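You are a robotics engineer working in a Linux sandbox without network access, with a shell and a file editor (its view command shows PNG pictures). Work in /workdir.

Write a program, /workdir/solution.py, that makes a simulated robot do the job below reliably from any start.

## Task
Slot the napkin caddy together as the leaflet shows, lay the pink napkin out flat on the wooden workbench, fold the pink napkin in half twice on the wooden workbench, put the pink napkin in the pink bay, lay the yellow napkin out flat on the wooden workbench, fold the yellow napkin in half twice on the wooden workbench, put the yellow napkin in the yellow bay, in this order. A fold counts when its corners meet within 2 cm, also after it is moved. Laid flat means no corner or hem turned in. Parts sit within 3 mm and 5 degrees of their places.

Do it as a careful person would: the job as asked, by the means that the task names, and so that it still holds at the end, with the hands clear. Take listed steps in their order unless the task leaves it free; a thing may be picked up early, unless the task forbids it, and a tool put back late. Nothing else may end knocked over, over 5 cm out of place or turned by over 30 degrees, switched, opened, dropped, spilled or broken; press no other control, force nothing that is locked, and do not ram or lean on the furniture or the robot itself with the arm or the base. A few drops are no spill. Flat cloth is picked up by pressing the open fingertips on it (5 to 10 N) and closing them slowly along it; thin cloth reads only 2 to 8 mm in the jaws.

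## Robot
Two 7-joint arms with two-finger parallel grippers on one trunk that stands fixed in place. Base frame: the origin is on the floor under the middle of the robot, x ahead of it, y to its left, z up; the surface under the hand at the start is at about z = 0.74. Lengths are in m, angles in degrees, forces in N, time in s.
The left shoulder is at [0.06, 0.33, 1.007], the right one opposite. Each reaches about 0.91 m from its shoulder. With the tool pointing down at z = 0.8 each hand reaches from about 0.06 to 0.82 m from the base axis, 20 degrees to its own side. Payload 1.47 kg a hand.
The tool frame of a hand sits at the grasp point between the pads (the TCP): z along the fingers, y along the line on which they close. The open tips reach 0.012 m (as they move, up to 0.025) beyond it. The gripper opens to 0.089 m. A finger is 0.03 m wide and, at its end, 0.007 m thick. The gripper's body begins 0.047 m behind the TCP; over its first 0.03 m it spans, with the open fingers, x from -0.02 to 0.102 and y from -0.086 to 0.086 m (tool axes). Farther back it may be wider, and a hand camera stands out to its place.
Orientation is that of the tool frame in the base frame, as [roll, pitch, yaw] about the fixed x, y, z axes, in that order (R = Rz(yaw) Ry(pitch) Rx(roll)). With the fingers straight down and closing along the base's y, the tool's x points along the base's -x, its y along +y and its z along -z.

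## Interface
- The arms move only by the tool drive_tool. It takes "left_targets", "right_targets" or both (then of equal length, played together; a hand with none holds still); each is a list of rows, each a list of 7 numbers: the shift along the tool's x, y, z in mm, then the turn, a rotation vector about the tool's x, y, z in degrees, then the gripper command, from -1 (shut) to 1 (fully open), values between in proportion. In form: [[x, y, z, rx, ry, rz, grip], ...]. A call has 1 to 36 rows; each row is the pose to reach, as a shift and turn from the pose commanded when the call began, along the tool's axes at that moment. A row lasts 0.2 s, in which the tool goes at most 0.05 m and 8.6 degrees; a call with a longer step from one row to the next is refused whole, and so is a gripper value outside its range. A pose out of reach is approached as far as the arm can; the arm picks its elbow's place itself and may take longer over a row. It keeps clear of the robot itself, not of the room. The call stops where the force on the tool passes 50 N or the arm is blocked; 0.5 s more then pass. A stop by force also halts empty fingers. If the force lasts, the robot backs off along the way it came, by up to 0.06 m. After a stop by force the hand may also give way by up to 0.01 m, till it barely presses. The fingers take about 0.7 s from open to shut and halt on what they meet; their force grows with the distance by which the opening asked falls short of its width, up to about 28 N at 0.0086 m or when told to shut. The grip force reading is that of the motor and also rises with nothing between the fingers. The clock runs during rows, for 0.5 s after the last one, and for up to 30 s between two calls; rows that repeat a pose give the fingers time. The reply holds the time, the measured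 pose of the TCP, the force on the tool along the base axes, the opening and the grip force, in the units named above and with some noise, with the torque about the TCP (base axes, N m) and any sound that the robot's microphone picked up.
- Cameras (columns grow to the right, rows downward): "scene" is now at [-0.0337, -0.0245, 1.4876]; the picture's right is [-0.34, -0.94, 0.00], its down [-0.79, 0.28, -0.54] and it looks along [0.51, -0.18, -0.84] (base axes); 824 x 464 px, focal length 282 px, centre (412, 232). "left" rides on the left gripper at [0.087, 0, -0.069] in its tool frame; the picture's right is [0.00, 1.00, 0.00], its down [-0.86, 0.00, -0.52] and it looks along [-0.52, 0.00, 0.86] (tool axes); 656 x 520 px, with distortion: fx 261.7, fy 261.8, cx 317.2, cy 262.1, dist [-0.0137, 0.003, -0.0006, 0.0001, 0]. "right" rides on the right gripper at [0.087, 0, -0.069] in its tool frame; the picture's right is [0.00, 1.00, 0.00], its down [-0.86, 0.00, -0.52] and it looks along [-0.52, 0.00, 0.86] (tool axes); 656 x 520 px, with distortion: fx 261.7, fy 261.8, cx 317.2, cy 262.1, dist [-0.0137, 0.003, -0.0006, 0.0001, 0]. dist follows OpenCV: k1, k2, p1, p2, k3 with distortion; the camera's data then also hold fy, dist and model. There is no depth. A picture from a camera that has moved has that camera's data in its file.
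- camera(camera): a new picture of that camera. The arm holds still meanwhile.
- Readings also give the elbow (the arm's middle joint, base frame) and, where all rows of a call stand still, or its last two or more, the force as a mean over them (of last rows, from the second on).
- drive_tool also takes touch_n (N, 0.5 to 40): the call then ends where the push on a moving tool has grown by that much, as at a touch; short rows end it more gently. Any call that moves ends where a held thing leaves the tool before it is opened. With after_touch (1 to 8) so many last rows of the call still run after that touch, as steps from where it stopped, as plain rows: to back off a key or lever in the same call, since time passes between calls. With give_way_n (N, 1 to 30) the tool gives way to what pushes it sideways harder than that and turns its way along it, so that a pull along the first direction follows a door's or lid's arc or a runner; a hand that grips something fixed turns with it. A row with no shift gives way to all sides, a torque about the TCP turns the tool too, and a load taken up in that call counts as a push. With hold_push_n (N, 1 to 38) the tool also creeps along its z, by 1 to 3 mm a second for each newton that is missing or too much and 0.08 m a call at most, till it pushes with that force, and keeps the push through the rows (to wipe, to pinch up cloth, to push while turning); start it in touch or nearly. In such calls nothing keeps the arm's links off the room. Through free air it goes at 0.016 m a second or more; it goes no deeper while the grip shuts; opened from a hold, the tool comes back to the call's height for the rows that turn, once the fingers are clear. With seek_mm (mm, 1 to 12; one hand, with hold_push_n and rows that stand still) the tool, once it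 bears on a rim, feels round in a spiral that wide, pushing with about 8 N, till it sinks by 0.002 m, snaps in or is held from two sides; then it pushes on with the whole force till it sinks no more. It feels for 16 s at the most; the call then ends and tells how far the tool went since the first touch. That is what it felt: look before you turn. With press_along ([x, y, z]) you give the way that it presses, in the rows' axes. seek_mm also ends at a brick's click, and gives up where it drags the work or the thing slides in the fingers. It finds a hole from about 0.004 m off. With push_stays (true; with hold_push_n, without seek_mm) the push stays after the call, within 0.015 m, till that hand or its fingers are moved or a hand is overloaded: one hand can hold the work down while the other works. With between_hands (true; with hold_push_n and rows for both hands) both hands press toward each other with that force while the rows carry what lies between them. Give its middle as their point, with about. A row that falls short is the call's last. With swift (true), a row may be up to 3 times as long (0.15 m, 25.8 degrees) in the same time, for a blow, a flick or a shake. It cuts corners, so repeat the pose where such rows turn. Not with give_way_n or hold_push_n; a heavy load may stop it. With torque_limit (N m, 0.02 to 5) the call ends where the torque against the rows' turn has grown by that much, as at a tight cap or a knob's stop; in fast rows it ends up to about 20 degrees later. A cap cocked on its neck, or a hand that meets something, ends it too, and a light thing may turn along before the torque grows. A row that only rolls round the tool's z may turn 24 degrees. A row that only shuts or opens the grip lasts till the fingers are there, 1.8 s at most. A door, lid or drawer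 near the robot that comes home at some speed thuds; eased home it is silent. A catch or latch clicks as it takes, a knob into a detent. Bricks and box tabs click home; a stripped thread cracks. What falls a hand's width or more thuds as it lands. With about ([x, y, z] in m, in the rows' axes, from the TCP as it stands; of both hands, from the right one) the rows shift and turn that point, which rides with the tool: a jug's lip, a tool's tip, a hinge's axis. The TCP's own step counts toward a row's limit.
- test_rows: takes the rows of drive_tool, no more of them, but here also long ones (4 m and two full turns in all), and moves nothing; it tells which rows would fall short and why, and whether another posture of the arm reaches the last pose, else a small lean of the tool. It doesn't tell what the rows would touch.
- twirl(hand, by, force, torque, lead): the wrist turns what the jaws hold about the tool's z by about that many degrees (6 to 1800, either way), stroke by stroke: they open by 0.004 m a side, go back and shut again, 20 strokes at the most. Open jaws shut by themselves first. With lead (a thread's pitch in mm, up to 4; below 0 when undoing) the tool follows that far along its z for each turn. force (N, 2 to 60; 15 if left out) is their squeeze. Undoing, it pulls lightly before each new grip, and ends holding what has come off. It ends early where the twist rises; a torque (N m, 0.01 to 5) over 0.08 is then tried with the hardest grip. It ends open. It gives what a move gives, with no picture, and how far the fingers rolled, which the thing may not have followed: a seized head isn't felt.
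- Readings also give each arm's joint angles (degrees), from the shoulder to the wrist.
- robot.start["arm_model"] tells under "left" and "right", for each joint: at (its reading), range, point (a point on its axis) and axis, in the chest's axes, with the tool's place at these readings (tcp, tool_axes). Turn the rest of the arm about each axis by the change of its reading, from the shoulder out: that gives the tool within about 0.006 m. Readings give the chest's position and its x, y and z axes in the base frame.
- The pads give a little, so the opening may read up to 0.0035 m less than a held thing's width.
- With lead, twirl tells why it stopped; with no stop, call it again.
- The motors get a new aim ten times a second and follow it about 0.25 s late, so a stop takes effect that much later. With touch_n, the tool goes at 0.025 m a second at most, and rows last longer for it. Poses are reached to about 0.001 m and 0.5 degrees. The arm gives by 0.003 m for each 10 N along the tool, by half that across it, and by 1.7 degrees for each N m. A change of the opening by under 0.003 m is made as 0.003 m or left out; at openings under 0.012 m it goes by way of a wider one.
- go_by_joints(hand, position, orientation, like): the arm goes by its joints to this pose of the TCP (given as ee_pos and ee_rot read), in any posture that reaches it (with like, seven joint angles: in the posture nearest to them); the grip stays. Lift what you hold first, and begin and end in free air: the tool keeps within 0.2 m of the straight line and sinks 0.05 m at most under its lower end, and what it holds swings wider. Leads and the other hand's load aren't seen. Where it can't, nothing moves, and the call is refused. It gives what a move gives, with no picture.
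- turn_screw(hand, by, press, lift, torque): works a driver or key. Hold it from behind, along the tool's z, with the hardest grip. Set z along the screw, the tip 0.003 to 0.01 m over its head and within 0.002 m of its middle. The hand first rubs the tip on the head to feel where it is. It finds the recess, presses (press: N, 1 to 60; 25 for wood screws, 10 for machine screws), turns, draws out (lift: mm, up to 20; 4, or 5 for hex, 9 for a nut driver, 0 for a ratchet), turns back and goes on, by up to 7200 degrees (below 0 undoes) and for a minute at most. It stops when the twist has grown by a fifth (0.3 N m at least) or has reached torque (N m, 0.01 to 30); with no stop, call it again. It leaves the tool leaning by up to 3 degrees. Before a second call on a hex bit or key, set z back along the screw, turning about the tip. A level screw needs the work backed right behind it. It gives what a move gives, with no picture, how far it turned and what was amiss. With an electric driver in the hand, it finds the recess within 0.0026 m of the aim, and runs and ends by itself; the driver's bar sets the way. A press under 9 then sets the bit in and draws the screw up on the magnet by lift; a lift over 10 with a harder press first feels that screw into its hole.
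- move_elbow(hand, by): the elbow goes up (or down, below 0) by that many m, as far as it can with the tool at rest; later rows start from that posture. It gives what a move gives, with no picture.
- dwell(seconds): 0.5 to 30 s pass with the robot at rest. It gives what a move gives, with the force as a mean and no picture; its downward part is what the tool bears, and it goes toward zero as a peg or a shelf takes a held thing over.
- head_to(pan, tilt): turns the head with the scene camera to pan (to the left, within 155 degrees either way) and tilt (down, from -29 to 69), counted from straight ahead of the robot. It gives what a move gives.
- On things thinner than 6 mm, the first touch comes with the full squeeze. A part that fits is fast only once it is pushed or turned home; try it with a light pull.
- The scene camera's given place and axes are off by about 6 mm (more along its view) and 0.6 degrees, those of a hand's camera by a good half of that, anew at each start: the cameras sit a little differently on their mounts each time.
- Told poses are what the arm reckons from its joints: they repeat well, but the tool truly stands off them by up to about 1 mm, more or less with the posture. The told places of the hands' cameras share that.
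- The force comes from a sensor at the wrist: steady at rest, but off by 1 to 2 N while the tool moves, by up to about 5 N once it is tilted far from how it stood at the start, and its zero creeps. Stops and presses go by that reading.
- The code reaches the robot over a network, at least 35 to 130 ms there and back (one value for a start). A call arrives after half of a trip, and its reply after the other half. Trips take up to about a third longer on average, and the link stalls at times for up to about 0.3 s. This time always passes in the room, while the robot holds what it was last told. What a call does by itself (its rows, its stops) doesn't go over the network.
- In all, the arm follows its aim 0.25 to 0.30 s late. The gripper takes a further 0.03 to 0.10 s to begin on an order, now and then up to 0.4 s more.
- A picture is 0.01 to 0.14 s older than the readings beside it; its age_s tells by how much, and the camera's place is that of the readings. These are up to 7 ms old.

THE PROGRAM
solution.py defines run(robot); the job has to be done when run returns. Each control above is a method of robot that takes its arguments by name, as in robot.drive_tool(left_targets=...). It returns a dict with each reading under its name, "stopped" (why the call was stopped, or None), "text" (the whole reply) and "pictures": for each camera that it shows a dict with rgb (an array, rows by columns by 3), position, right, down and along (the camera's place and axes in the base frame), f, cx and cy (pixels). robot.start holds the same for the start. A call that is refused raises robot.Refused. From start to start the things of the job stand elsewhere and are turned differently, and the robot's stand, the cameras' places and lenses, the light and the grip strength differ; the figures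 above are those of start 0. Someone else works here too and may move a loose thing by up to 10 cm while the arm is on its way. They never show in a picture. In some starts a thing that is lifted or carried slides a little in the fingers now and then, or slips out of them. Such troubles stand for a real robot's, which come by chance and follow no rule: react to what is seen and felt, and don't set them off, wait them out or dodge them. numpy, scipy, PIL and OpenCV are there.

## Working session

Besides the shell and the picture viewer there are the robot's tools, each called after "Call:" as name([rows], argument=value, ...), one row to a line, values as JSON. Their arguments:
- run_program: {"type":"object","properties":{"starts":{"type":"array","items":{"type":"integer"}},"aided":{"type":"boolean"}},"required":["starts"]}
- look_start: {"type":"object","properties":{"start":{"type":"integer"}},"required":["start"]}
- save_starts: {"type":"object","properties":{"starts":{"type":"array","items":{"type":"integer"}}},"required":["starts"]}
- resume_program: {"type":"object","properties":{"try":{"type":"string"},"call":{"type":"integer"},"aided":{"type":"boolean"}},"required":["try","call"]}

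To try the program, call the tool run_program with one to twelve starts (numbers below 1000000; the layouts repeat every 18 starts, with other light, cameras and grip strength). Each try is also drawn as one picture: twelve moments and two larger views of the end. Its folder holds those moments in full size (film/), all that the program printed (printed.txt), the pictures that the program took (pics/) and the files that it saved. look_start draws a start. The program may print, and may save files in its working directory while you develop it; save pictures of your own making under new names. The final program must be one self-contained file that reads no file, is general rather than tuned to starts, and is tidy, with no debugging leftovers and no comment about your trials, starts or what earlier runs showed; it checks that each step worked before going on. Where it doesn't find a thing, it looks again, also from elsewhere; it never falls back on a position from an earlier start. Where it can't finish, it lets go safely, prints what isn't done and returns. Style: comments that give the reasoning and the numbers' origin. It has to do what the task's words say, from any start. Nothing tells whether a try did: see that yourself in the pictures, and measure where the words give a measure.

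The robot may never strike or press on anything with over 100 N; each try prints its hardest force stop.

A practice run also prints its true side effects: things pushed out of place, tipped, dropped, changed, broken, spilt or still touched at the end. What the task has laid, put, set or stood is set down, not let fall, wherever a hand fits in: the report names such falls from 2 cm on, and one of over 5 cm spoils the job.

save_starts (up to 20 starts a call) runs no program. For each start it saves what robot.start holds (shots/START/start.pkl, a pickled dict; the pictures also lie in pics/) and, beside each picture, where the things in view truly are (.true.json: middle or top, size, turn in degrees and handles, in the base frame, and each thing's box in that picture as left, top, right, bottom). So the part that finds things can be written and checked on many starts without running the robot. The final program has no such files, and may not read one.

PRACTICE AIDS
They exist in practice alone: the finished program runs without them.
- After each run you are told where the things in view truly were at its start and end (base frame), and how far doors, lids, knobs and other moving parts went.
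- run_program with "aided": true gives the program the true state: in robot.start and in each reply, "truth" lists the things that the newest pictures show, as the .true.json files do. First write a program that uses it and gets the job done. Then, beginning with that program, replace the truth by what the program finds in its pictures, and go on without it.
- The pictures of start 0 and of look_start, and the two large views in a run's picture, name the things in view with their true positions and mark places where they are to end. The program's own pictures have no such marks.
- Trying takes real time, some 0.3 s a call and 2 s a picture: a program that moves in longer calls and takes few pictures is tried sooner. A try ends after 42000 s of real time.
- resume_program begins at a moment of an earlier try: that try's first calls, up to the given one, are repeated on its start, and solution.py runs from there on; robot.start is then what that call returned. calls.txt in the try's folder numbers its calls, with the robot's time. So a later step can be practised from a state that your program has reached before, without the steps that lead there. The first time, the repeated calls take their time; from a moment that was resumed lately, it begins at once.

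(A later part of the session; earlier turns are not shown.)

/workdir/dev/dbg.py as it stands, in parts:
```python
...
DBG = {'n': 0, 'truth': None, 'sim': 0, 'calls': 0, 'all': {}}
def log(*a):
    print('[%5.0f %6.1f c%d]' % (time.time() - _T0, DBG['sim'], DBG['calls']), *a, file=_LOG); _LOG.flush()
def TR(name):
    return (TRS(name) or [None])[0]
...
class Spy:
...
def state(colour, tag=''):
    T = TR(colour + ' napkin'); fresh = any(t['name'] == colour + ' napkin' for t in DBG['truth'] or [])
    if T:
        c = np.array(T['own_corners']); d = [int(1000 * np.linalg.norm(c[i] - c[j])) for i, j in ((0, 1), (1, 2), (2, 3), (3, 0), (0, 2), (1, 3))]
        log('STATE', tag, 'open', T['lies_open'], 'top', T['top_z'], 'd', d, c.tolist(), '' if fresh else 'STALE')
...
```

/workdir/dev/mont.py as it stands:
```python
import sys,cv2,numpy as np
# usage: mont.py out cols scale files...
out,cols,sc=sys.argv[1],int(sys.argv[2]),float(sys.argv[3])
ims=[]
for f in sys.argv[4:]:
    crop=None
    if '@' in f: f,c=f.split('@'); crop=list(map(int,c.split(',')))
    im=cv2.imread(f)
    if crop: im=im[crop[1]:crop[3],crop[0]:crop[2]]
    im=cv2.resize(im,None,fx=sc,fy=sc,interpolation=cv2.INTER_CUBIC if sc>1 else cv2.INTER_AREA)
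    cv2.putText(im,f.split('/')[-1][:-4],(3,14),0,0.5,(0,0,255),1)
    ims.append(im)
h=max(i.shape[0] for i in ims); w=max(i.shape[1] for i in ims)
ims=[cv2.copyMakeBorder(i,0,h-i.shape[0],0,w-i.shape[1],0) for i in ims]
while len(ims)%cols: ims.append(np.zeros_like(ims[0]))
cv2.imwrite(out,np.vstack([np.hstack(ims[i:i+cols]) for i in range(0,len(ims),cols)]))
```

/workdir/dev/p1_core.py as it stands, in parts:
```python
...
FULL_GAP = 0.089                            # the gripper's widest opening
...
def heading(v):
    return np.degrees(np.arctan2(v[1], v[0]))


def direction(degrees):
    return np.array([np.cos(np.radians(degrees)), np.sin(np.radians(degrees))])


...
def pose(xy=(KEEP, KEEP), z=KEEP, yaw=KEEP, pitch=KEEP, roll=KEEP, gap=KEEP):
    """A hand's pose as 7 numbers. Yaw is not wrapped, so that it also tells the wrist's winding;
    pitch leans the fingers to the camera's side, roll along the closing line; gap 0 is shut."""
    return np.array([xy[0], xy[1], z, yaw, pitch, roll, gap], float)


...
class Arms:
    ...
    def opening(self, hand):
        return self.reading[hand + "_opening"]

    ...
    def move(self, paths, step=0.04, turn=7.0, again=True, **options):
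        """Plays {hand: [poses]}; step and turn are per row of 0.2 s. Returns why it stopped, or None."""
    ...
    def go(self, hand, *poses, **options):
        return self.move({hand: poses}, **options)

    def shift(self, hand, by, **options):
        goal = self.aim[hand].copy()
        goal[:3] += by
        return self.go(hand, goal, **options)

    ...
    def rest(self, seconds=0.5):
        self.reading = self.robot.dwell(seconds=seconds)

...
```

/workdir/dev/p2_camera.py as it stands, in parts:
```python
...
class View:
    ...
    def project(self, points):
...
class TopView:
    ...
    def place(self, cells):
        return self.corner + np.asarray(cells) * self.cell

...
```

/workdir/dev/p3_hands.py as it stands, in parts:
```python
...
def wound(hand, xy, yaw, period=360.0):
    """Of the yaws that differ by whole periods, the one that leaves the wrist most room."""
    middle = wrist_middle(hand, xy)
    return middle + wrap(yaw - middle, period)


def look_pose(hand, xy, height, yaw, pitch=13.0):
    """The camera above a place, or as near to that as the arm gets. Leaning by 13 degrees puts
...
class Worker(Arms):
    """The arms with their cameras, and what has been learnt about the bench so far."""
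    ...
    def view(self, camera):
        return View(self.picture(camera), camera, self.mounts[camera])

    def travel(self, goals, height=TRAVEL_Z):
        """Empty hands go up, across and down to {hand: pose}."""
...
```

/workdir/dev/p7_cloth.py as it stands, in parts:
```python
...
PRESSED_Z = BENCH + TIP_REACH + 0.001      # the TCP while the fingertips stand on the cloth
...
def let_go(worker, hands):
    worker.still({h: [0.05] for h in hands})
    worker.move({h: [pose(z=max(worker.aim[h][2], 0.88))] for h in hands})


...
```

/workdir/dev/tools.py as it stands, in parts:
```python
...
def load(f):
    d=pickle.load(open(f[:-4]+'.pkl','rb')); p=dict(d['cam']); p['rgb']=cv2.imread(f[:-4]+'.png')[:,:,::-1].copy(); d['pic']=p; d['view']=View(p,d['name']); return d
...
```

View /workdir/dev/v.png

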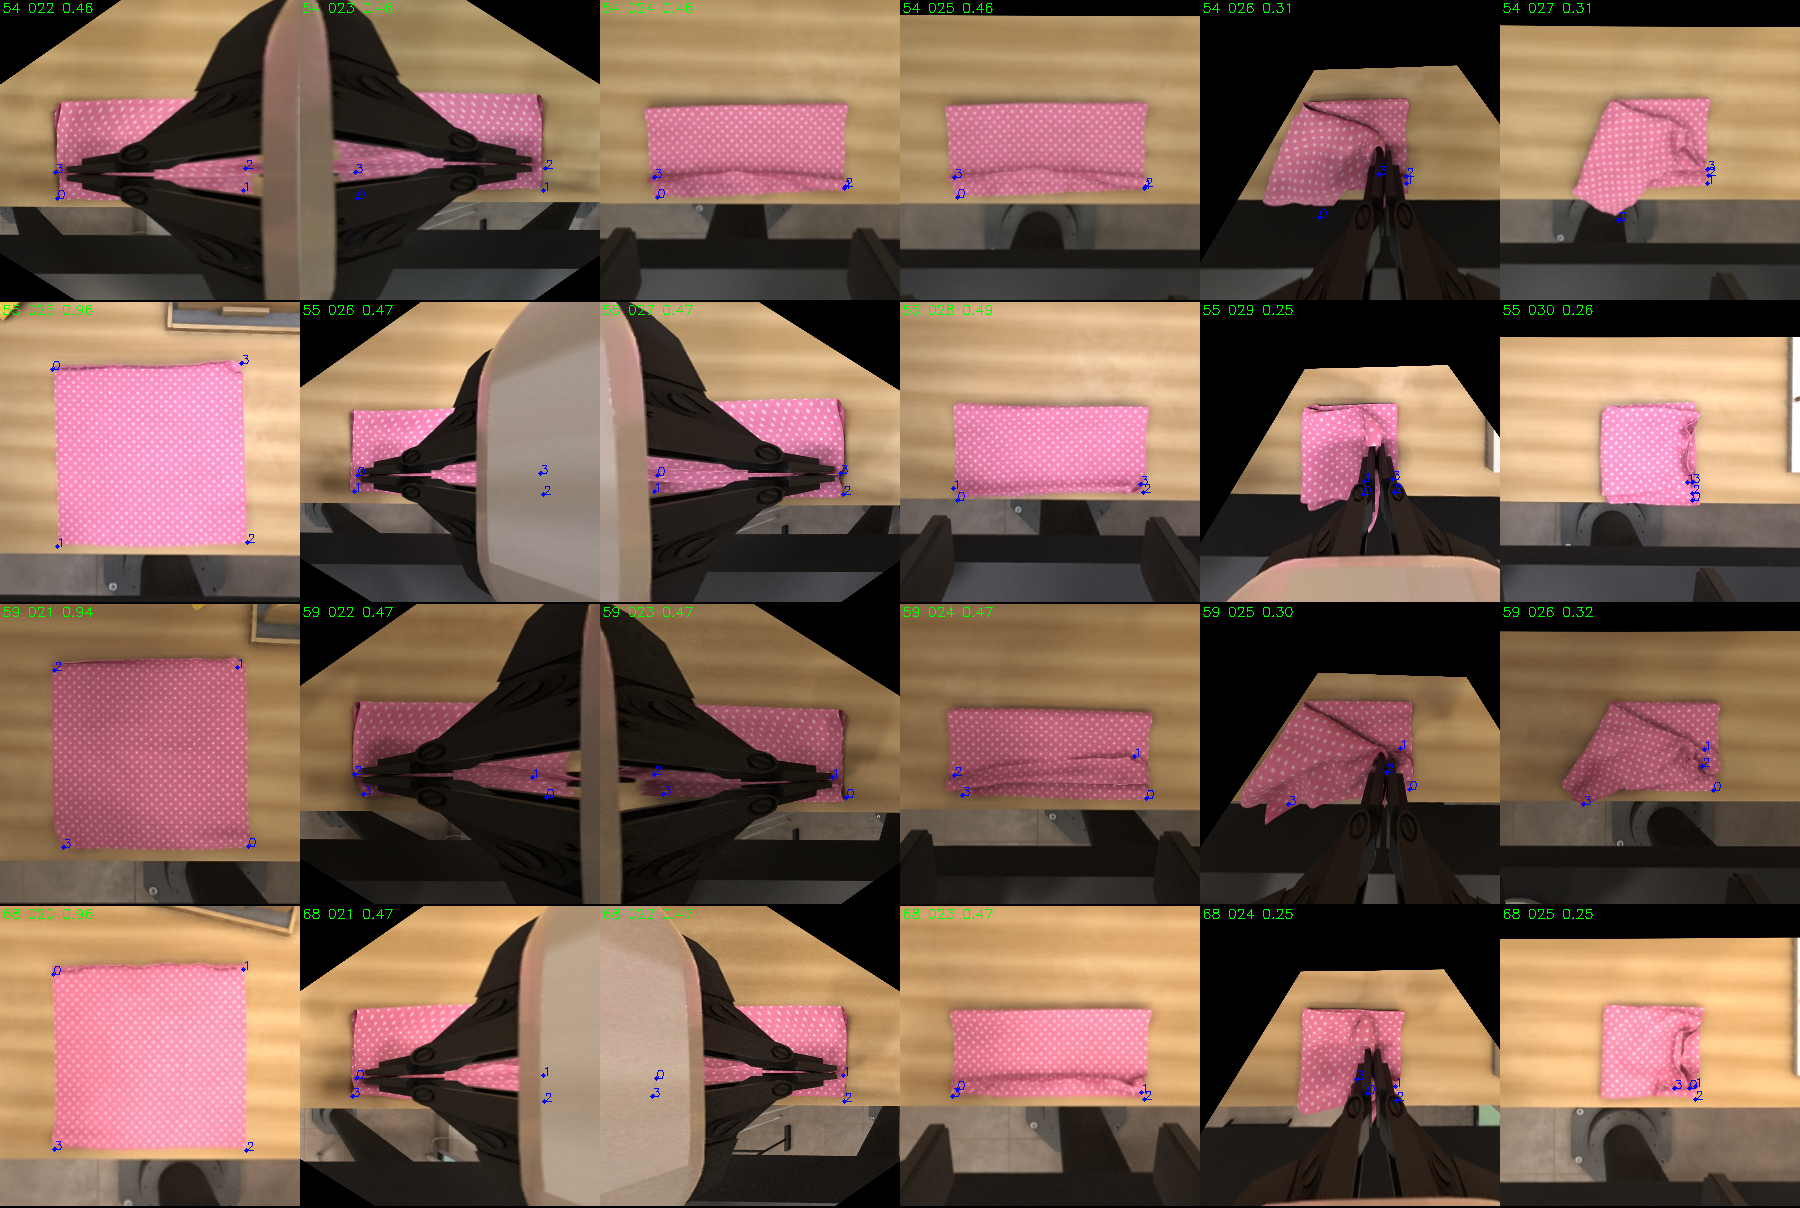

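```bash
cd /workdir; R=runs/017_start; python3 dev/mont.py dev/v.png 4 1.8 ${R}68/v018.png@200,230,440,450 ${R}68/v021.png@200,230,440,450 ${R}68/v022.png@200,230,440,450 ${R}68/v024.png@200,230,440,450 ${R}59/v022.png@200,230,440,450 ${R}59/v023.png@200,230,440,450 ${R}55/v026.png@200,230,440,450 ${R}55/v027.png@200,230,440,450; grep -n "pic v0\(17\|18\|19\|20\)" ${R}68/log.txt; sed -n '/c93\]/,/c101\]/p' ${R}68/log.txt | cut -c1-260
```

```text
90:[  356  138.6 c76]    pic v017 left
100:[  384  154.8 c85]    pic v018 left
116:[  471  175.2 c95]    pic v019 left
126:[  491  187.2 c104]    pic v020 left
[  438  170.0 c93]    {'touch_n': 2} l[0.3983, 0.2325, 1.0497][-179.8, 0.3, 90.2] F[0.1, -0.6, -0.4] o0.0024 j7=99 r[0.3981, 0.0082, 1.0501][179.9, 0.1, 90.4] F[0.1, 0.5, 0.0] o0.0024 j7=-45 stopped in row 4 (left hand): the force on the tool changed by as muc
[  438  170.0 c93] WIDTH 0.2193
[  469  175.2 c94]     l[0.5369, 0.2298, 0.7914][179.8, -0.2, 89.7] F[-0.1, -0.2, -0.3] o0.0024 j7=112 r[0.5353, 0.0097, 0.7904][-179.7, -0.1, 89.8] F[-0.1, 0.2, 0.2] o0.0024 j7=-49 
[  471  175.2 c95]    pic v019 left
[  471  175.2 c95] STATE peek open 0.89 top 0.778 d [254, 222, 256, 223, 341, 336] [[0.537, 0.246, 0.767], [0.535, -0.008, 0.764], [0.314, -0.011, 0.743], [0.315, 0.245, 0.741]] 
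[  477  176.6 c96]     l[0.5364, 0.2299, 0.7914][179.7, -0.2, 89.7] F[-0.08, -0.06, -0.31] o0.0503 j7=112 r[0.5349, 0.0092, 0.7901][-179.8, -0.1, 89.8] F[0.21, 0.02, 0.27] o0.0496 j7=-49 
[  479  177.9 c97]     l[0.536, 0.2293, 0.88][179.6, -0.2, 89.8] F[0.1, 0.1, -0.5] o0.0503 j7=106 r[0.5345, 0.0083, 0.8795][-179.8, 0.0, 89.7] F[0.0, -0.2, -0.3] o0.0496 j7=-50 
[  480  179.2 c98]     r[0.5344, 0.0091, 0.9309][-179.8, -0.1, 89.7] F[-0.1, 0.1, 0.5] o0.0496 j7=-50 
[  483  181.4 c99]    {'hand': 'right', 'position': [0.27, -0.55, 1.0], 'orientation': [180.0, 0.0, 70.00000000000003], 'like': [np.float64(-46.332219853869645), 20, 0, 100, 0, 70, np.float64(-116.33221985386965)]} r[0.2688, -0.5502, 1.0004][179.7, 0.0, 70.0] 
[  484  182.7 c100]     r[0.2709, -0.55, 1.0004][180.0, -0.1, 70.1] F[0.1, -0.1, 0.2] o0.0496 j7=-115 
[  486  183.8 c101]     l[0.5362, 0.2296, 0.9294][179.6, -0.2, 89.7] F[-0.1, -0.2, -0.2] o0.0503 j7=104 
```

View /workdir/dev/v.png

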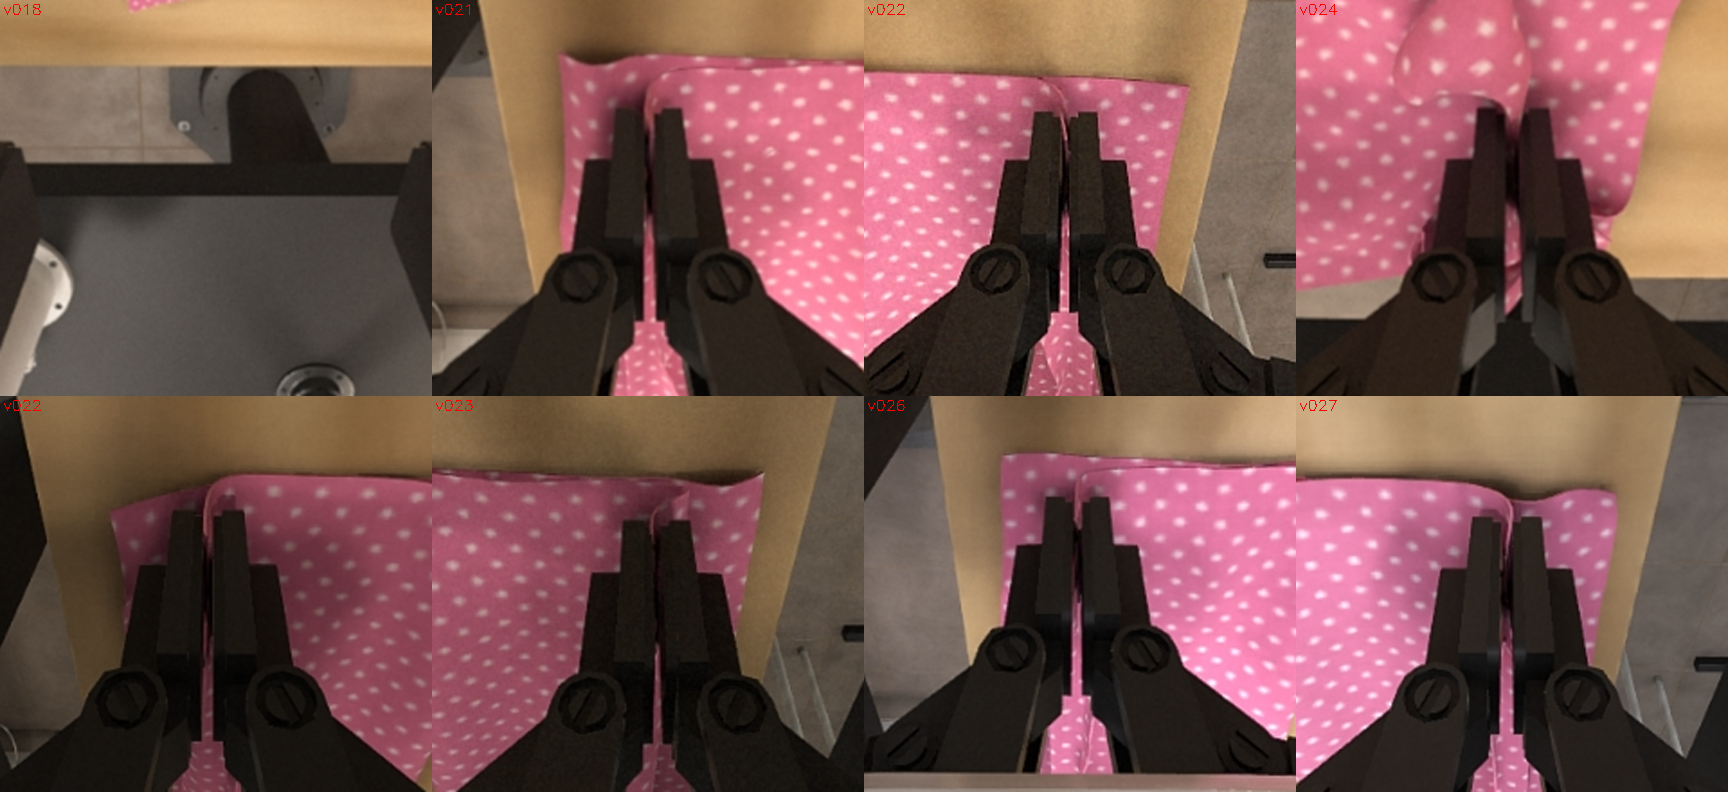

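```bash
cd /workdir; python3 - <<'E'
exec(open('/workdir/dev/tools.py').read())
d=load('runs/017_start68/v020.png')
for t in d['truth']: print({k:v for k,v in t.items() if k not in('box',)})
E
cat dev/tools.py; tail -5 runs/017_start68/calls.txt | cut -c1-200
```

```text
{'name': 'caddy side', 'centre': [0.517, -0.445, 0.762], 'size': [0.012, 0.362, 0.032], 'yaw': -89.0, 'tilt': 0, 'foot_top_z': [0.746, 0.778]}
{'name': 'caddy side', 'centre': [0.517, -0.395, 0.762], 'size': [0.012, 0.362, 0.032], 'yaw': 91.0, 'tilt': 0, 'foot_top_z': [0.746, 0.778]}
{'name': 'caddy end board', 'centre': [0.648, 0.022, 0.776], 'size': [0.175, 0.008, 0.06], 'yaw': -103.0, 'tilt': 0, 'foot_top_z': [0.746, 0.806]}
{'name': 'caddy end board', 'centre': [0.706, 0.008, 0.776], 'size': [0.175, 0.008, 0.06], 'yaw': -103.0, 'tilt': 0, 'foot_top_z': [0.746, 0.806]}
{'name': 'caddy divider', 'centre': [0.765, -0.005, 0.796], 'size': [0.175, 0.008, 0.1], 'yaw': -103.0, 'tilt': 0, 'foot_top_z': [0.746, 0.846]}
{'name': 'pink napkin', 'centre': [0.44, 0.117, 0.741], 'corners': [[0.559, -0.01, 0.742], [0.556, 0.246, 0.742], [0.315, 0.245, 0.741], [0.314, -0.011, 0.743]], 'top_z': 0.753, 'own_corners': [[0.549, 0.246, 0.752], [0.555, -0.008, 0.753], [0.314, -0.011, 0.743], [0.315, 0.245, 0.741]], 'lies_open': 0.96}
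{'name': 'wooden workbench', 'top': [0.698, -0.31, 0.74], 'size': [1.52, 0.78], 'yaw': -90.0}
{'name': 'pink bay', 'top': [0.439, -0.24, 0.748], 'size': [0.16, 0.156], 'yaw': -90.0}
{'name': 'yellow napkin', 'centre': [0.725, 0.288, 0.755], 'corners': [[0.774, 0.382, 0.755], [0.72, 0.378, 0.747], [0.639, 0.191, 0.741], [0.729, 0.212, 0.763]], 'top_z': 0.793, 'own_corners': [[0.774, 0.382, 0.755], [0.74, 0.326, 0.741], [0.639, 0.191, 0.741], [0.768, 0.342, 0.785]], 'lies_open': 0.25}
{'name': 'yellow bay', 'top': [0.606, -0.24, 0.748], 'size': [0.16, 0.156], 'yaw': -90.0}
{'name': 'narrow tray', 'centre': [0.517, -0.42, 0.747], 'size': [0.1, 0.39, 0.014], 'yaw': -89.0, 'tilt': 0, 'foot_top_z': [0.74, 0.754]}
import pickle,glob,sys,os,re
exec(open('/workdir/dev/p1_core.py').read()); exec(open('/workdir/dev/p2_camera.py').read())
np.set_printoptions(precision=4, suppress=True, linewidth=200)
def load(f):
    d=pickle.load(open(f[:-4]+'.pkl','rb')); p=dict(d['cam']); p['rgb']=cv2.imread(f[:-4]+'.png')[:,:,::-1].copy(); d['pic']=p; d['view']=View(p,d['name']); return d
def thing(d,n):
    for t in d['truth'] or []:
        if t['name']==n: return t
def top(v,c,half,px,z=0.741):
    g=(np.arange(px)-px/2+0.5)*2*half/px
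    X,Y=np.meshgrid(c[0]-g,c[1]-g,indexing='ij')
    uv=v.project(np.stack([X,Y,np.full_like(X,z)],-1)).astype(np.float32)
    return cv2.remap(v.rgb,uv[...,0],uv[...,1],cv2.INTER_LINEAR), lambda p:(int(px/2-(p[1]-c[1])*px/2/half),int(px/2-(p[0]-c[0])*px/2/half))
def grid(rows,out):
    w=max(sum(i.shape[1] for i in r) for r in rows if r)
    R=[np.hstack(r) for r in rows if r]
    cv2.imwrite(out,np.vstack([cv2.copyMakeBorder(r,0,2,0,w-r.shape[1],0) for r in R])[:,:,::-1])
130 233.1 s drive_tool
131 235.0 s drive_tool
132 236.5 s go_by_joints
133 237.8 s drive_tool
134 237.9 s camera
```

View /workdir/runs/017_start68/v020.png

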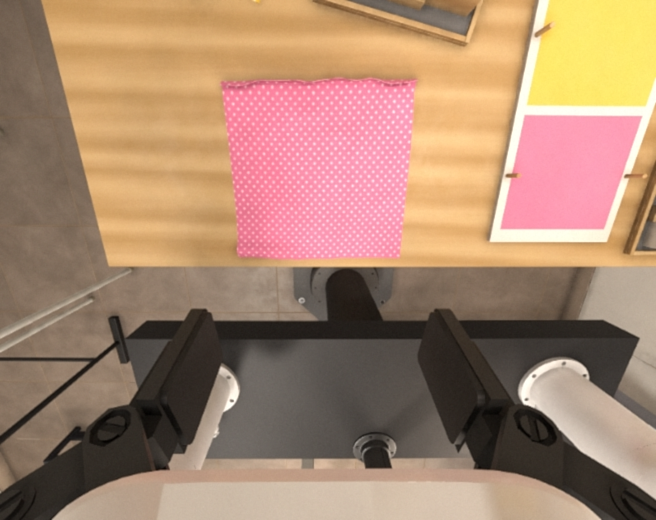

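```bash
cd /workdir
cat > dev/xc.py <<'E'

def C(colour='pink'):
    return np.array(TR(colour + ' napkin')['own_corners'])
def side(w, hand, xy, yaw, dist=0.1, pitch=-15):
    q = pose(np.asarray(xy[:2]) - dist * direction(yaw), 0.778, wound(hand, xy, yaw), pitch, 0, FULL_GAP)
    w.travel({hand: q}); w.view(hand)
def above(w, hand='left', xy=None, h=0.3, tag=''):
    xy = C(DBG['colour'])[:, :2].mean(0) if xy is None else xy
    w.travel({hand: look_pose(hand, xy, h, wound(hand, xy, 180))}); w.view(hand); state(DBG['colour'], tag)
def iron(w, hand, place, out, inside=0.04, gap=0.07, force=3):
    yaw = wound(hand, place, heading(out) + 90, 180); start = np.asarray(place[:2]) - inside * out
    w.travel({hand: pose(start, 0.80, yaw, 0, 0, 0.013)})
    w.go(hand, pose(z=PRESSED_Z + 0.002), step=0.02)
    gaps = [0.013, 0.013, *np.linspace(0.013, gap, 7)[1:]]
    w.move({hand: [pose(start + (g - 0.013) / 2 * out, gap=g) for g in gaps]}, hold_push_n=force)
    w.go(hand, pose(z=0.86))
E
cat > dev/exp9.py <<'E'
def run(robot):
    robot=Spy(robot); w=Worker(robot); DBG['colour']='pink'; w.parked={'right'}
    c=C(); state('pink','begin')
    side(w,'left',c[0],270,0.05); side(w,'left',c[0],225,0.05)
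    w.rest(5); above(w,tag='waited')
    iron(w,'left',c[0][:2]-[0,0.016],np.array([1.,0])); above(w,tag='iron left')
    side(w,'left',C()[0],270,0.05)
    iron(w,'left',C()[1][:2]+[0,0.016],np.array([1.,0])); above(w,tag='iron right')
    side(w,'left',C()[0],270,0.05)
    iron(w,'left',C()[:2,:2].mean(0),np.array([1.,0])); above(w,tag='iron mid')
    side(w,'left',C()[0],270,0.05)
E
dev/build.sh p1_core.py p2_camera.py p3_hands.py p4_shapes.py p5_assembly.py p6_outline.py p7_cloth.py dbg.py xc.py exp9.py
```

```text
(no output)
```

Call:
resume_program(try="017_start68", call=104, aided=true)

```text
start 68: the program ran to its end; ended at 271 s after 50 calls; force stops 0; side effects: none; picture: runs/018_start68/film.png
truly, at the start (base frame, m): caddy side middle [0.517, -0.445, 0.762], turned -89.0 degrees; caddy side middle [0.517, -0.395, 0.762], turned 91.0 degrees; caddy end board middle [0.648, 0.022, 0.776], turned -103.0 degrees; caddy end board middle [0.706, 0.008, 0.776], turned -103.0 degrees; caddy divider middle [0.765, -0.005, 0.796], turned -103.0 degrees; pink napkin middle [0.451, 0.324, 0.758], its own corners [[0.44, 0.317, 0.744], [0.382, 0.256, 0.751], [0.488, 0.257, 0.741], [0.531, 0.432, 0.741]], 36% lying open; wooden workbench top [0.698, -0.31, 0.74], turned -90.0 degrees; pink bay top [0.439, -0.24, 0.748], turned -90.0 degrees; yellow napkin middle [0.725, 0.288, 0.755], its own corners [[0.774, 0.382, 0.755], [0.74, 0.326, 0.741], [0.639, 0.191, 0.741], [0.768, 0.342, 0.785]], 25% lying open; yellow bay top [0.606, -0.24, 0.748], turned -90.0 degrees; napkin caddy middle [0.523, -0.24, 0.756], turned -90.0 degrees; narrow tray middle [0.517, -0.42, 0.747], turned -89.0 degrees; board tray middle [0.706, 0.008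, 0.751], turned -103.0 degrees
truly, at the end (base frame, m): caddy side middle [0.517, -0.445, 0.762], turned -89.0 degrees; caddy side middle [0.517, -0.395, 0.762], turned 91.0 degrees; caddy end board middle [0.648, 0.022, 0.776], turned -103.0 degrees; caddy end board middle [0.706, 0.008, 0.776], turned -103.0 degrees; caddy divider middle [0.765, -0.005, 0.796], turned -103.0 degrees; pink napkin middle [0.457, 0.117, 0.741], its own corners [[0.577, 0.246, 0.752], [0.581, -0.01, 0.75], [0.329, -0.01, 0.743], [0.332, 0.245, 0.741]], 98% lying open; wooden workbench top [0.698, -0.31, 0.74], turned -90.0 degrees; pink bay top [0.439, -0.24, 0.748], turned -90.0 degrees; yellow napkin middle [0.725, 0.288, 0.755], its own corners [[0.774, 0.382, 0.755], [0.74, 0.326, 0.741], [0.639, 0.191, 0.741], [0.768, 0.342, 0.785]], 25% lying open; yellow bay top [0.606, -0.24, 0.748], turned -90.0 degrees; board tray middle [0.706, 0.008, 0.751], turned -103.0 degrees; narrow tray middle [0.517, -0.42, 0.747], turned -89.0 degrees
```

```bash
cd /workdir; R=runs/018_start68; grep STATE $R/log.txt | cut -c1-220; python3 dev/mont.py dev/v.png 3 1.5 $R/v001.png@120,100,520,400 $R/v002.png@120,100,520,400 $R/v004.png@120,0,520,300 $R/v005.png@120,100,520,400 $R/v006.png@120,0,520,300 $R/v007.png@120,100,520,400 $R/v008.png@120,0,520,300 $R/v009.png@120,100,520,400
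```

```text
[  489    0.0 c0] STATE begin open 0.96 top 0.753 d [254, 241, 256, 234, 348, 348] [[0.549, 0.246, 0.752], [0.555, -0.008, 0.753], [0.314, -0.011, 0.743], [0.315, 0.245, 0.741]] 
[  519  207.0 c12] STATE waited open 0.96 top 0.753 d [254, 241, 256, 234, 348, 348] [[0.549, 0.246, 0.752], [0.555, -0.008, 0.753], [0.314, -0.011, 0.743], [0.315, 0.245, 0.741]] 
[  552  223.5 c21] STATE iron left open 0.96 top 0.753 d [254, 241, 256, 246, 356, 348] [[0.561, 0.246, 0.752], [0.555, -0.008, 0.753], [0.314, -0.011, 0.743], [0.315, 0.245, 0.741]] 
[  594  245.1 c34] STATE iron right open 0.98 top 0.753 d [254, 252, 257, 245, 356, 356] [[0.561, 0.247, 0.752], [0.569, -0.007, 0.751], [0.317, -0.013, 0.743], [0.316, 0.244, 0.741]] 
[  637  266.3 c47] STATE iron mid open 0.98 top 0.753 d [256, 252, 255, 245, 356, 356] [[0.577, 0.246, 0.752], [0.581, -0.01, 0.75], [0.329, -0.01, 0.743], [0.332, 0.245, 0.741]] 
```

View /workdir/dev/v.png

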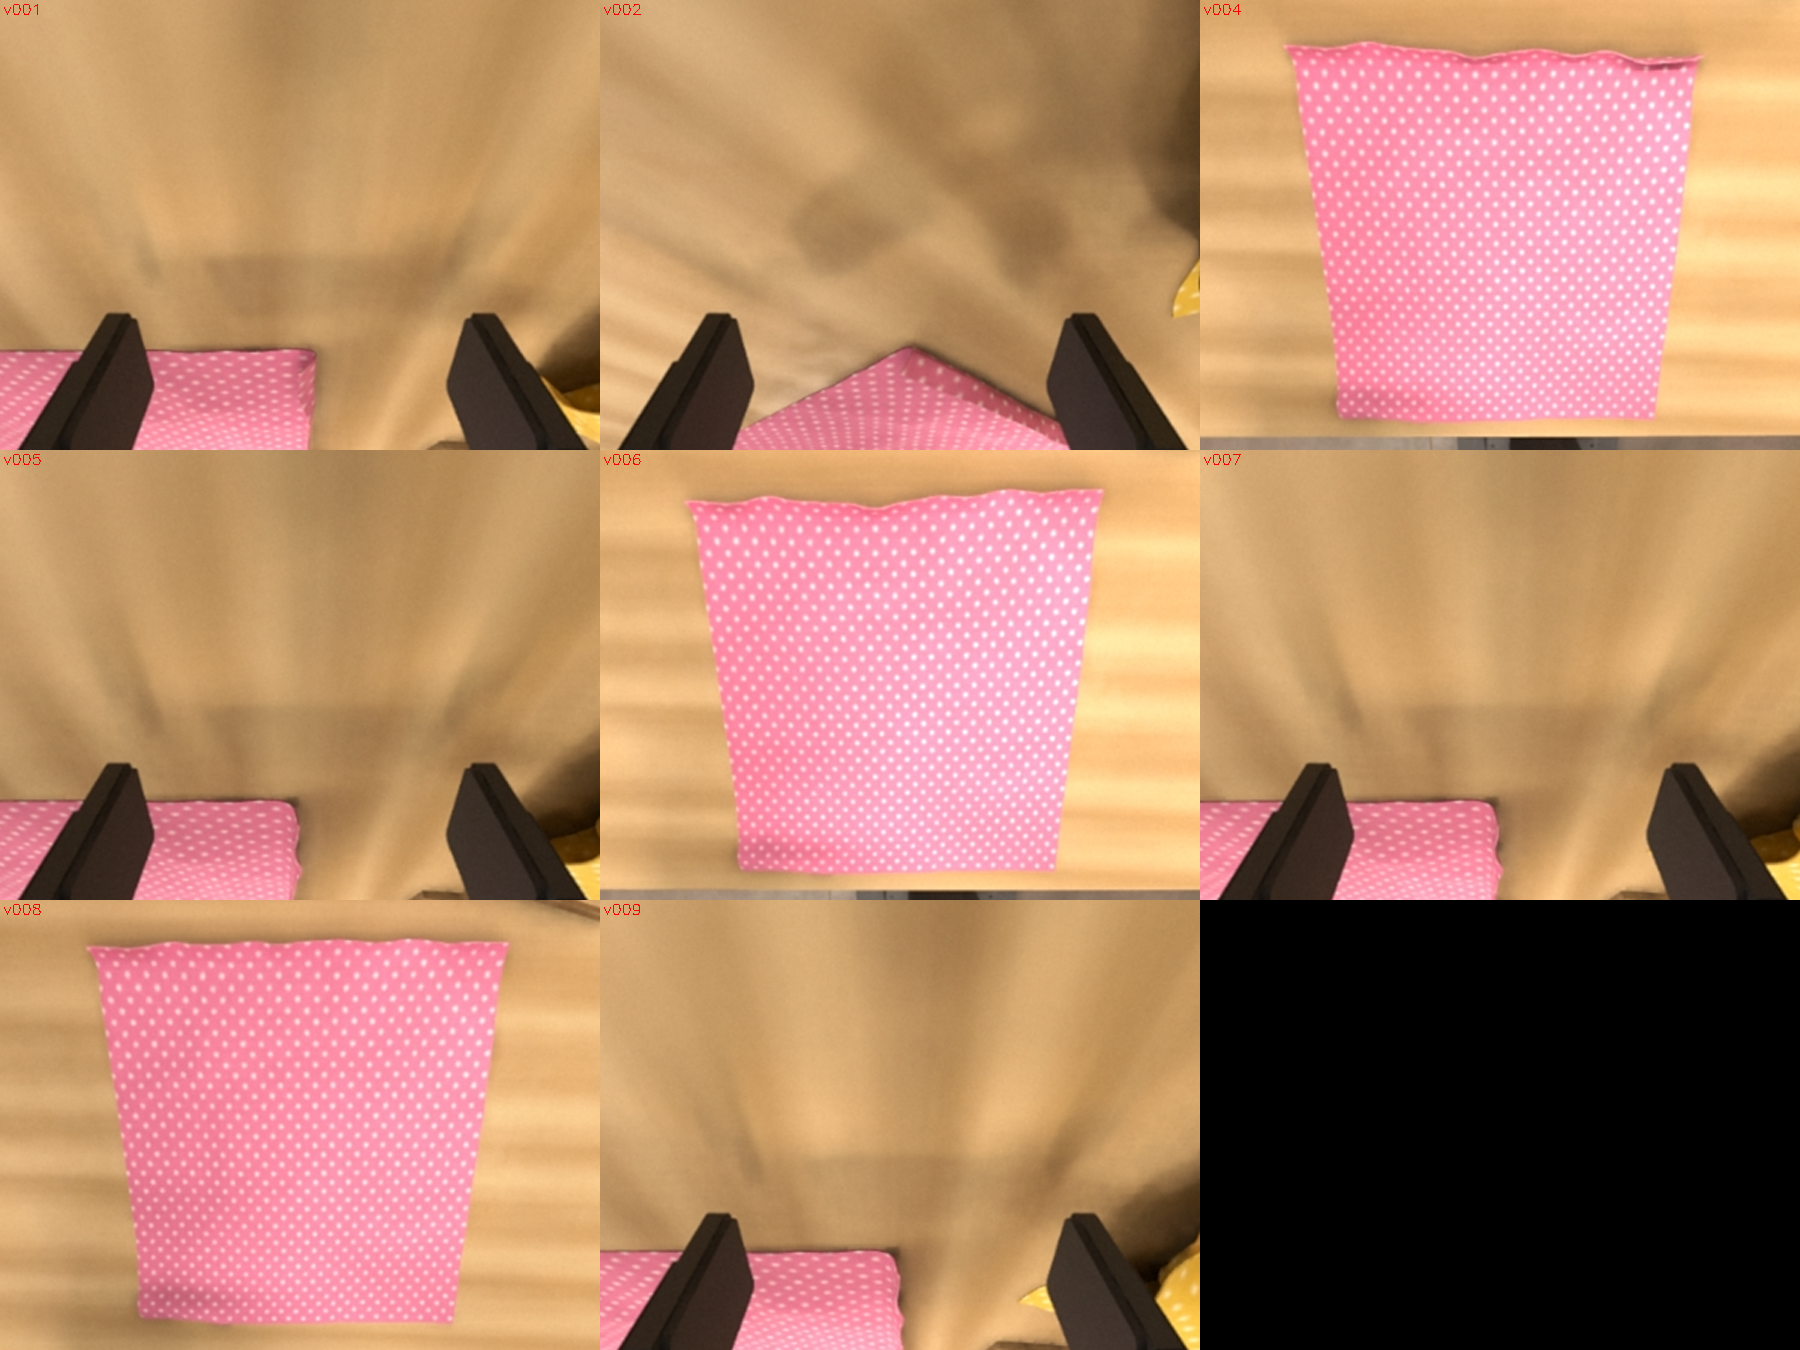

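```bash
cd /workdir
python3 - <<'E'
s=open('dev/xc.py').read()
a=s.index('def side('); b=s.index('def above(')
s=s[:a]+'''def side(w, hand, xy, yaw, dist=0.04, pitch=-28, tag=''):
    q = pose(np.asarray(xy[:2]) - dist * direction(yaw), 0.787, wound(hand, xy, yaw), pitch, 0, FULL_GAP)
    w.travel({hand: q}); v = w.view(hand); u = v.project([xy[0], xy[1], 0.748])
    im = cv2.resize(cv2.getRectSubPix(v.rgb, (200, 110), tuple(map(float, u)))[::-1, ::-1, ::-1], None, fx=3, fy=3, interpolation=cv2.INTER_CUBIC)
    cv2.putText(im, tag, (4, 20), 0, 0.6, (255, 0, 0), 2); cv2.imwrite('s%03d.png' % DBG['n'], im); state(DBG['colour'], tag)
def grab(w, hand, place, out, gap=0.03, inside=None, shut=0.0, force=6):
    inside = gap - 0.002 if inside is None else inside
    place = np.asarray(place[:2]); out = np.asarray(out, float); start = place - (inside - gap / 2) * out
    w.travel({hand: pose(start, 0.80, wound(hand, place, heading(out) + 90, 180), 0, 0, gap)})
    w.go(hand, pose(z=PRESSED_Z + 0.002), step=0.02)
    gaps = [gap, gap, *np.linspace(gap, 0.013, 3)[1:], shut, shut]
    w.move({hand: [pose(start - (gap - g) / 2 * out, gap=g) for g in gaps]}, hold_push_n=force)
    log('PINCH', w.opening(hand), w.reading[hand + '_grasp_force'])
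'''+s[b:]
open('dev/xc.py','w').write(s)
E
cat > dev/exp9.py <<'E'
def run(robot):
    robot=Spy(robot); w=Worker(robot); DBG['colour']='pink'; w.parked={'right'}
    c=C(); state('pink','begin'); H='left'
    side(w,H,c[0],270,tag='far hem')
    side(w,H,c[3],270,tag='near hem before')
    for shut in (0.008,0.005,0.0035,0.0):
        p=C()[3][:2]-[0,0.016]
        grab(w,H,p,[-1,0],shut=shut); w.view(H); state('pink','held')
        w.shift(H,[0,0,0.03],step=0.02); w.view(H); state('pink','lifted')
        w.go(H,pose(z=PRESSED_Z+0.004),step=0.02); w.shift(H,[-0.01,0,0]); let_go(w,[H])
        side(w,H,C()[3],270,tag='after shut %.4f'%shut)
    p=(C()[0]+C()[3])[:2]/2
    grab(w,H,p-[0,0.016],[1,0],gap=0.04,inside=0.02); w.view(H); w.go(H,pose(z=PRESSED_Z+0.002)); let_go(w,[H]); side(w,H,p,270,tag='interior pinch')
    above(w)
E
dev/build.sh p1_core.py p2_camera.py p3_hands.py p4_shapes.py p5_assembly.py p6_outline.py p7_cloth.py dbg.py xc.py exp9.py
```

```text
(no output)
```

Call:
resume_program(try="017_start68", call=104, aided=true)

```text
start 68: the program ran to its end; ended at 316 s after 90 calls; force stops 0; side effects: none; picture: runs/019_start68/film.png
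truly, at the start (base frame, m): caddy side middle [0.517, -0.445, 0.762], turned -89.0 degrees; caddy side middle [0.517, -0.395, 0.762], turned 91.0 degrees; caddy end board middle [0.648, 0.022, 0.776], turned -103.0 degrees; caddy end board middle [0.706, 0.008, 0.776], turned -103.0 degrees; caddy divider middle [0.765, -0.005, 0.796], turned -103.0 degrees; pink napkin middle [0.451, 0.324, 0.758], its own corners [[0.44, 0.317, 0.744], [0.382, 0.256, 0.751], [0.488, 0.257, 0.741], [0.531, 0.432, 0.741]], 36% lying open; wooden workbench top [0.698, -0.31, 0.74], turned -90.0 degrees; pink bay top [0.439, -0.24, 0.748], turned -90.0 degrees; yellow napkin middle [0.725, 0.288, 0.755], its own corners [[0.774, 0.382, 0.755], [0.74, 0.326, 0.741], [0.639, 0.191, 0.741], [0.768, 0.342, 0.785]], 25% lying open; yellow bay top [0.606, -0.24, 0.748], turned -90.0 degrees; napkin caddy middle [0.523, -0.24, 0.756], turned -90.0 degrees; narrow tray middle [0.517, -0.42, 0.747], turned -89.0 degrees; board tray middle [0.706, 0.008, 0.751], turned -103.0 degrees
truly, at the end (base frame, m): caddy side middle [0.517, -0.445, 0.762], turned -89.0 degrees; caddy side middle [0.517, -0.395, 0.762], turned 91.0 degrees; caddy end board middle [0.648, 0.022, 0.776], turned -103.0 degrees; caddy end board middle [0.706, 0.008, 0.776], turned -103.0 degrees; caddy divider middle [0.765, -0.005, 0.796], turned -103.0 degrees; pink napkin middle [0.426, 0.132, 0.742], its own corners [[0.519, 0.267, 0.752], [0.549, 0.016, 0.753], [0.309, -0.003, 0.743], [0.309, 0.249, 0.741]], 91% lying open; wooden workbench top [0.698, -0.31, 0.74], turned -90.0 degrees; pink bay top [0.439, -0.24, 0.748], turned -90.0 degrees; yellow bay top [0.606, -0.24, 0.748], turned -90.0 degrees;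 narrow tray middle [0.517, -0.42, 0.747], turned -89.0 degrees; board tray middle [0.706, 0.008, 0.751], turned -103.0 degrees
```

```bash
cd /workdir; R=runs/019_start68; grep -E 'STATE|PINCH' $R/log.txt | cut -c1-220; python3 dev/mont.py dev/v.png 3 1 $R/s0*.png $(ls $R/v*.png | tail -1)@28,0,628,330
```

```text
[    1    0.0 c0] STATE begin open 0.96 top 0.753 d [254, 241, 256, 234, 348, 348] [[0.549, 0.246, 0.752], [0.555, -0.008, 0.753], [0.314, -0.011, 0.743], [0.315, 0.245, 0.741]] 
[    6  191.1 c3] STATE far hem open 0.96 top 0.753 d [254, 241, 256, 234, 348, 348] [[0.549, 0.246, 0.752], [0.555, -0.008, 0.753], [0.314, -0.011, 0.743], [0.315, 0.245, 0.741]] 
[   15  196.6 c7] STATE near hem before open 0.96 top 0.753 d [254, 241, 256, 234, 348, 348] [[0.549, 0.246, 0.752], [0.555, -0.008, 0.753], [0.314, -0.011, 0.743], [0.315, 0.245, 0.741]] 
[   36  206.6 c12] PINCH 0.0071 0.0
[   38  206.6 c13] STATE held open 0.94 top 0.753 d [255, 241, 256, 209, 348, 332] [[0.546, 0.248, 0.752], [0.554, -0.007, 0.753], [0.313, -0.011, 0.743], [0.337, 0.244, 0.741]] 
[   44  207.9 c15] STATE lifted open 0.96 top 0.753 d [255, 240, 256, 226, 347, 344] [[0.546, 0.248, 0.752], [0.554, -0.007, 0.753], [0.314, -0.011, 0.743], [0.32, 0.245, 0.741]] 
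[   66  219.4 c23] STATE after shut 0.0080 open 0.97 top 0.753 d [255, 240, 255, 232, 347, 347] [[0.546, 0.248, 0.752], [0.554, -0.007, 0.753], [0.314, -0.011, 0.743], [0.314, 0.244, 0.741]] 
[   92  229.5 c28] PINCH 0.0051 2.5
[   94  229.5 c29] STATE held open 0.93 top 0.754 d [254, 241, 255, 206, 347, 329] [[0.544, 0.249, 0.752], [0.554, -0.005, 0.754], [0.313, -0.01, 0.743], [0.338, 0.244, 0.741]] 
[  109  231.7 c32] STATE lifted open 0.94 top 0.783 d [254, 241, 253, 206, 347, 326] [[0.544, 0.249, 0.752], [0.554, -0.005, 0.754], [0.313, -0.01, 0.743], [0.339, 0.24, 0.772]] 
[  143  242.8 c40] STATE after shut 0.0050 open 0.95 top 0.754 d [254, 241, 253, 223, 347, 339] [[0.544, 0.249, 0.752], [0.554, -0.005, 0.754], [0.313, -0.011, 0.743], [0.321, 0.242, 0.743]] 
[  165  252.9 c45] PINCH 0.0027 1.1
[  167  252.9 c46] STATE held open 0.9 top 0.754 d [254, 242, 250, 196, 346, 320] [[0.544, 0.25, 0.752], [0.554, -0.004, 0.754], [0.312, -0.007, 0.742], [0.348, 0.241, 0.742]] 
[  176  254.2 c48] STATE lifted open 0.9 top 0.782 d [253, 242, 252, 199, 346, 321] [[0.545, 0.249, 0.752], [0.554, -0.004, 0.753], [0.312, -0.007, 0.743], [0.347, 0.241, 0.771]] 
[  204  265.4 c56] STATE after shut 0.0035 open 0.94 top 0.753 d [253, 242, 251, 219, 347, 336] [[0.545, 0.249, 0.752], [0.554, -0.004, 0.753], [0.312, -0.008, 0.743], [0.326, 0.243, 0.742]] 
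[  226  275.3 c61] PINCH 0.0068 13.1
[  228  275.3 c62] STATE held open 0.89 top 0.754 d [254, 242, 250, 193, 346, 317] [[0.544, 0.251, 0.752], [0.552, -0.003, 0.754], [0.31, -0.004, 0.742], [0.351, 0.243, 0.742]] 
[  247  278.1 c65] STATE lifted open 0.89 top 0.782 d [254, 241, 246, 192, 345, 312] [[0.546, 0.254, 0.752], [0.549, 0.0, 0.754], [0.308, 0.004, 0.742], [0.355, 0.244, 0.772]] 
[  287  289.5 c73] STATE after shut 0.0000 open 0.9 top 0.754 d [255, 241, 251, 213, 346, 332] [[0.544, 0.256, 0.752], [0.548, 0.001, 0.754], [0.307, 0.003, 0.743], [0.331, 0.253, 0.741]] 
[  315  300.5 c78] PINCH 0.002 17.3
[  348  310.6 c86] STATE interior pinch open 0.91 top 0.753 d [252, 240, 252, 211, 342, 334] [[0.519, 0.267, 0.752], [0.549, 0.016, 0.753], [0.309, -0.003, 0.743], [0.309, 0.249, 0.741]] 
[  356  315.7 c90] STATE  open 0.91 top 0.753 d [252, 240, 252, 211, 342, 334] [[0.519, 0.267, 0.752], [0.549, 0.016, 0.753], [0.309, -0.003, 0.743], [0.309, 0.249, 0.741]] 
```

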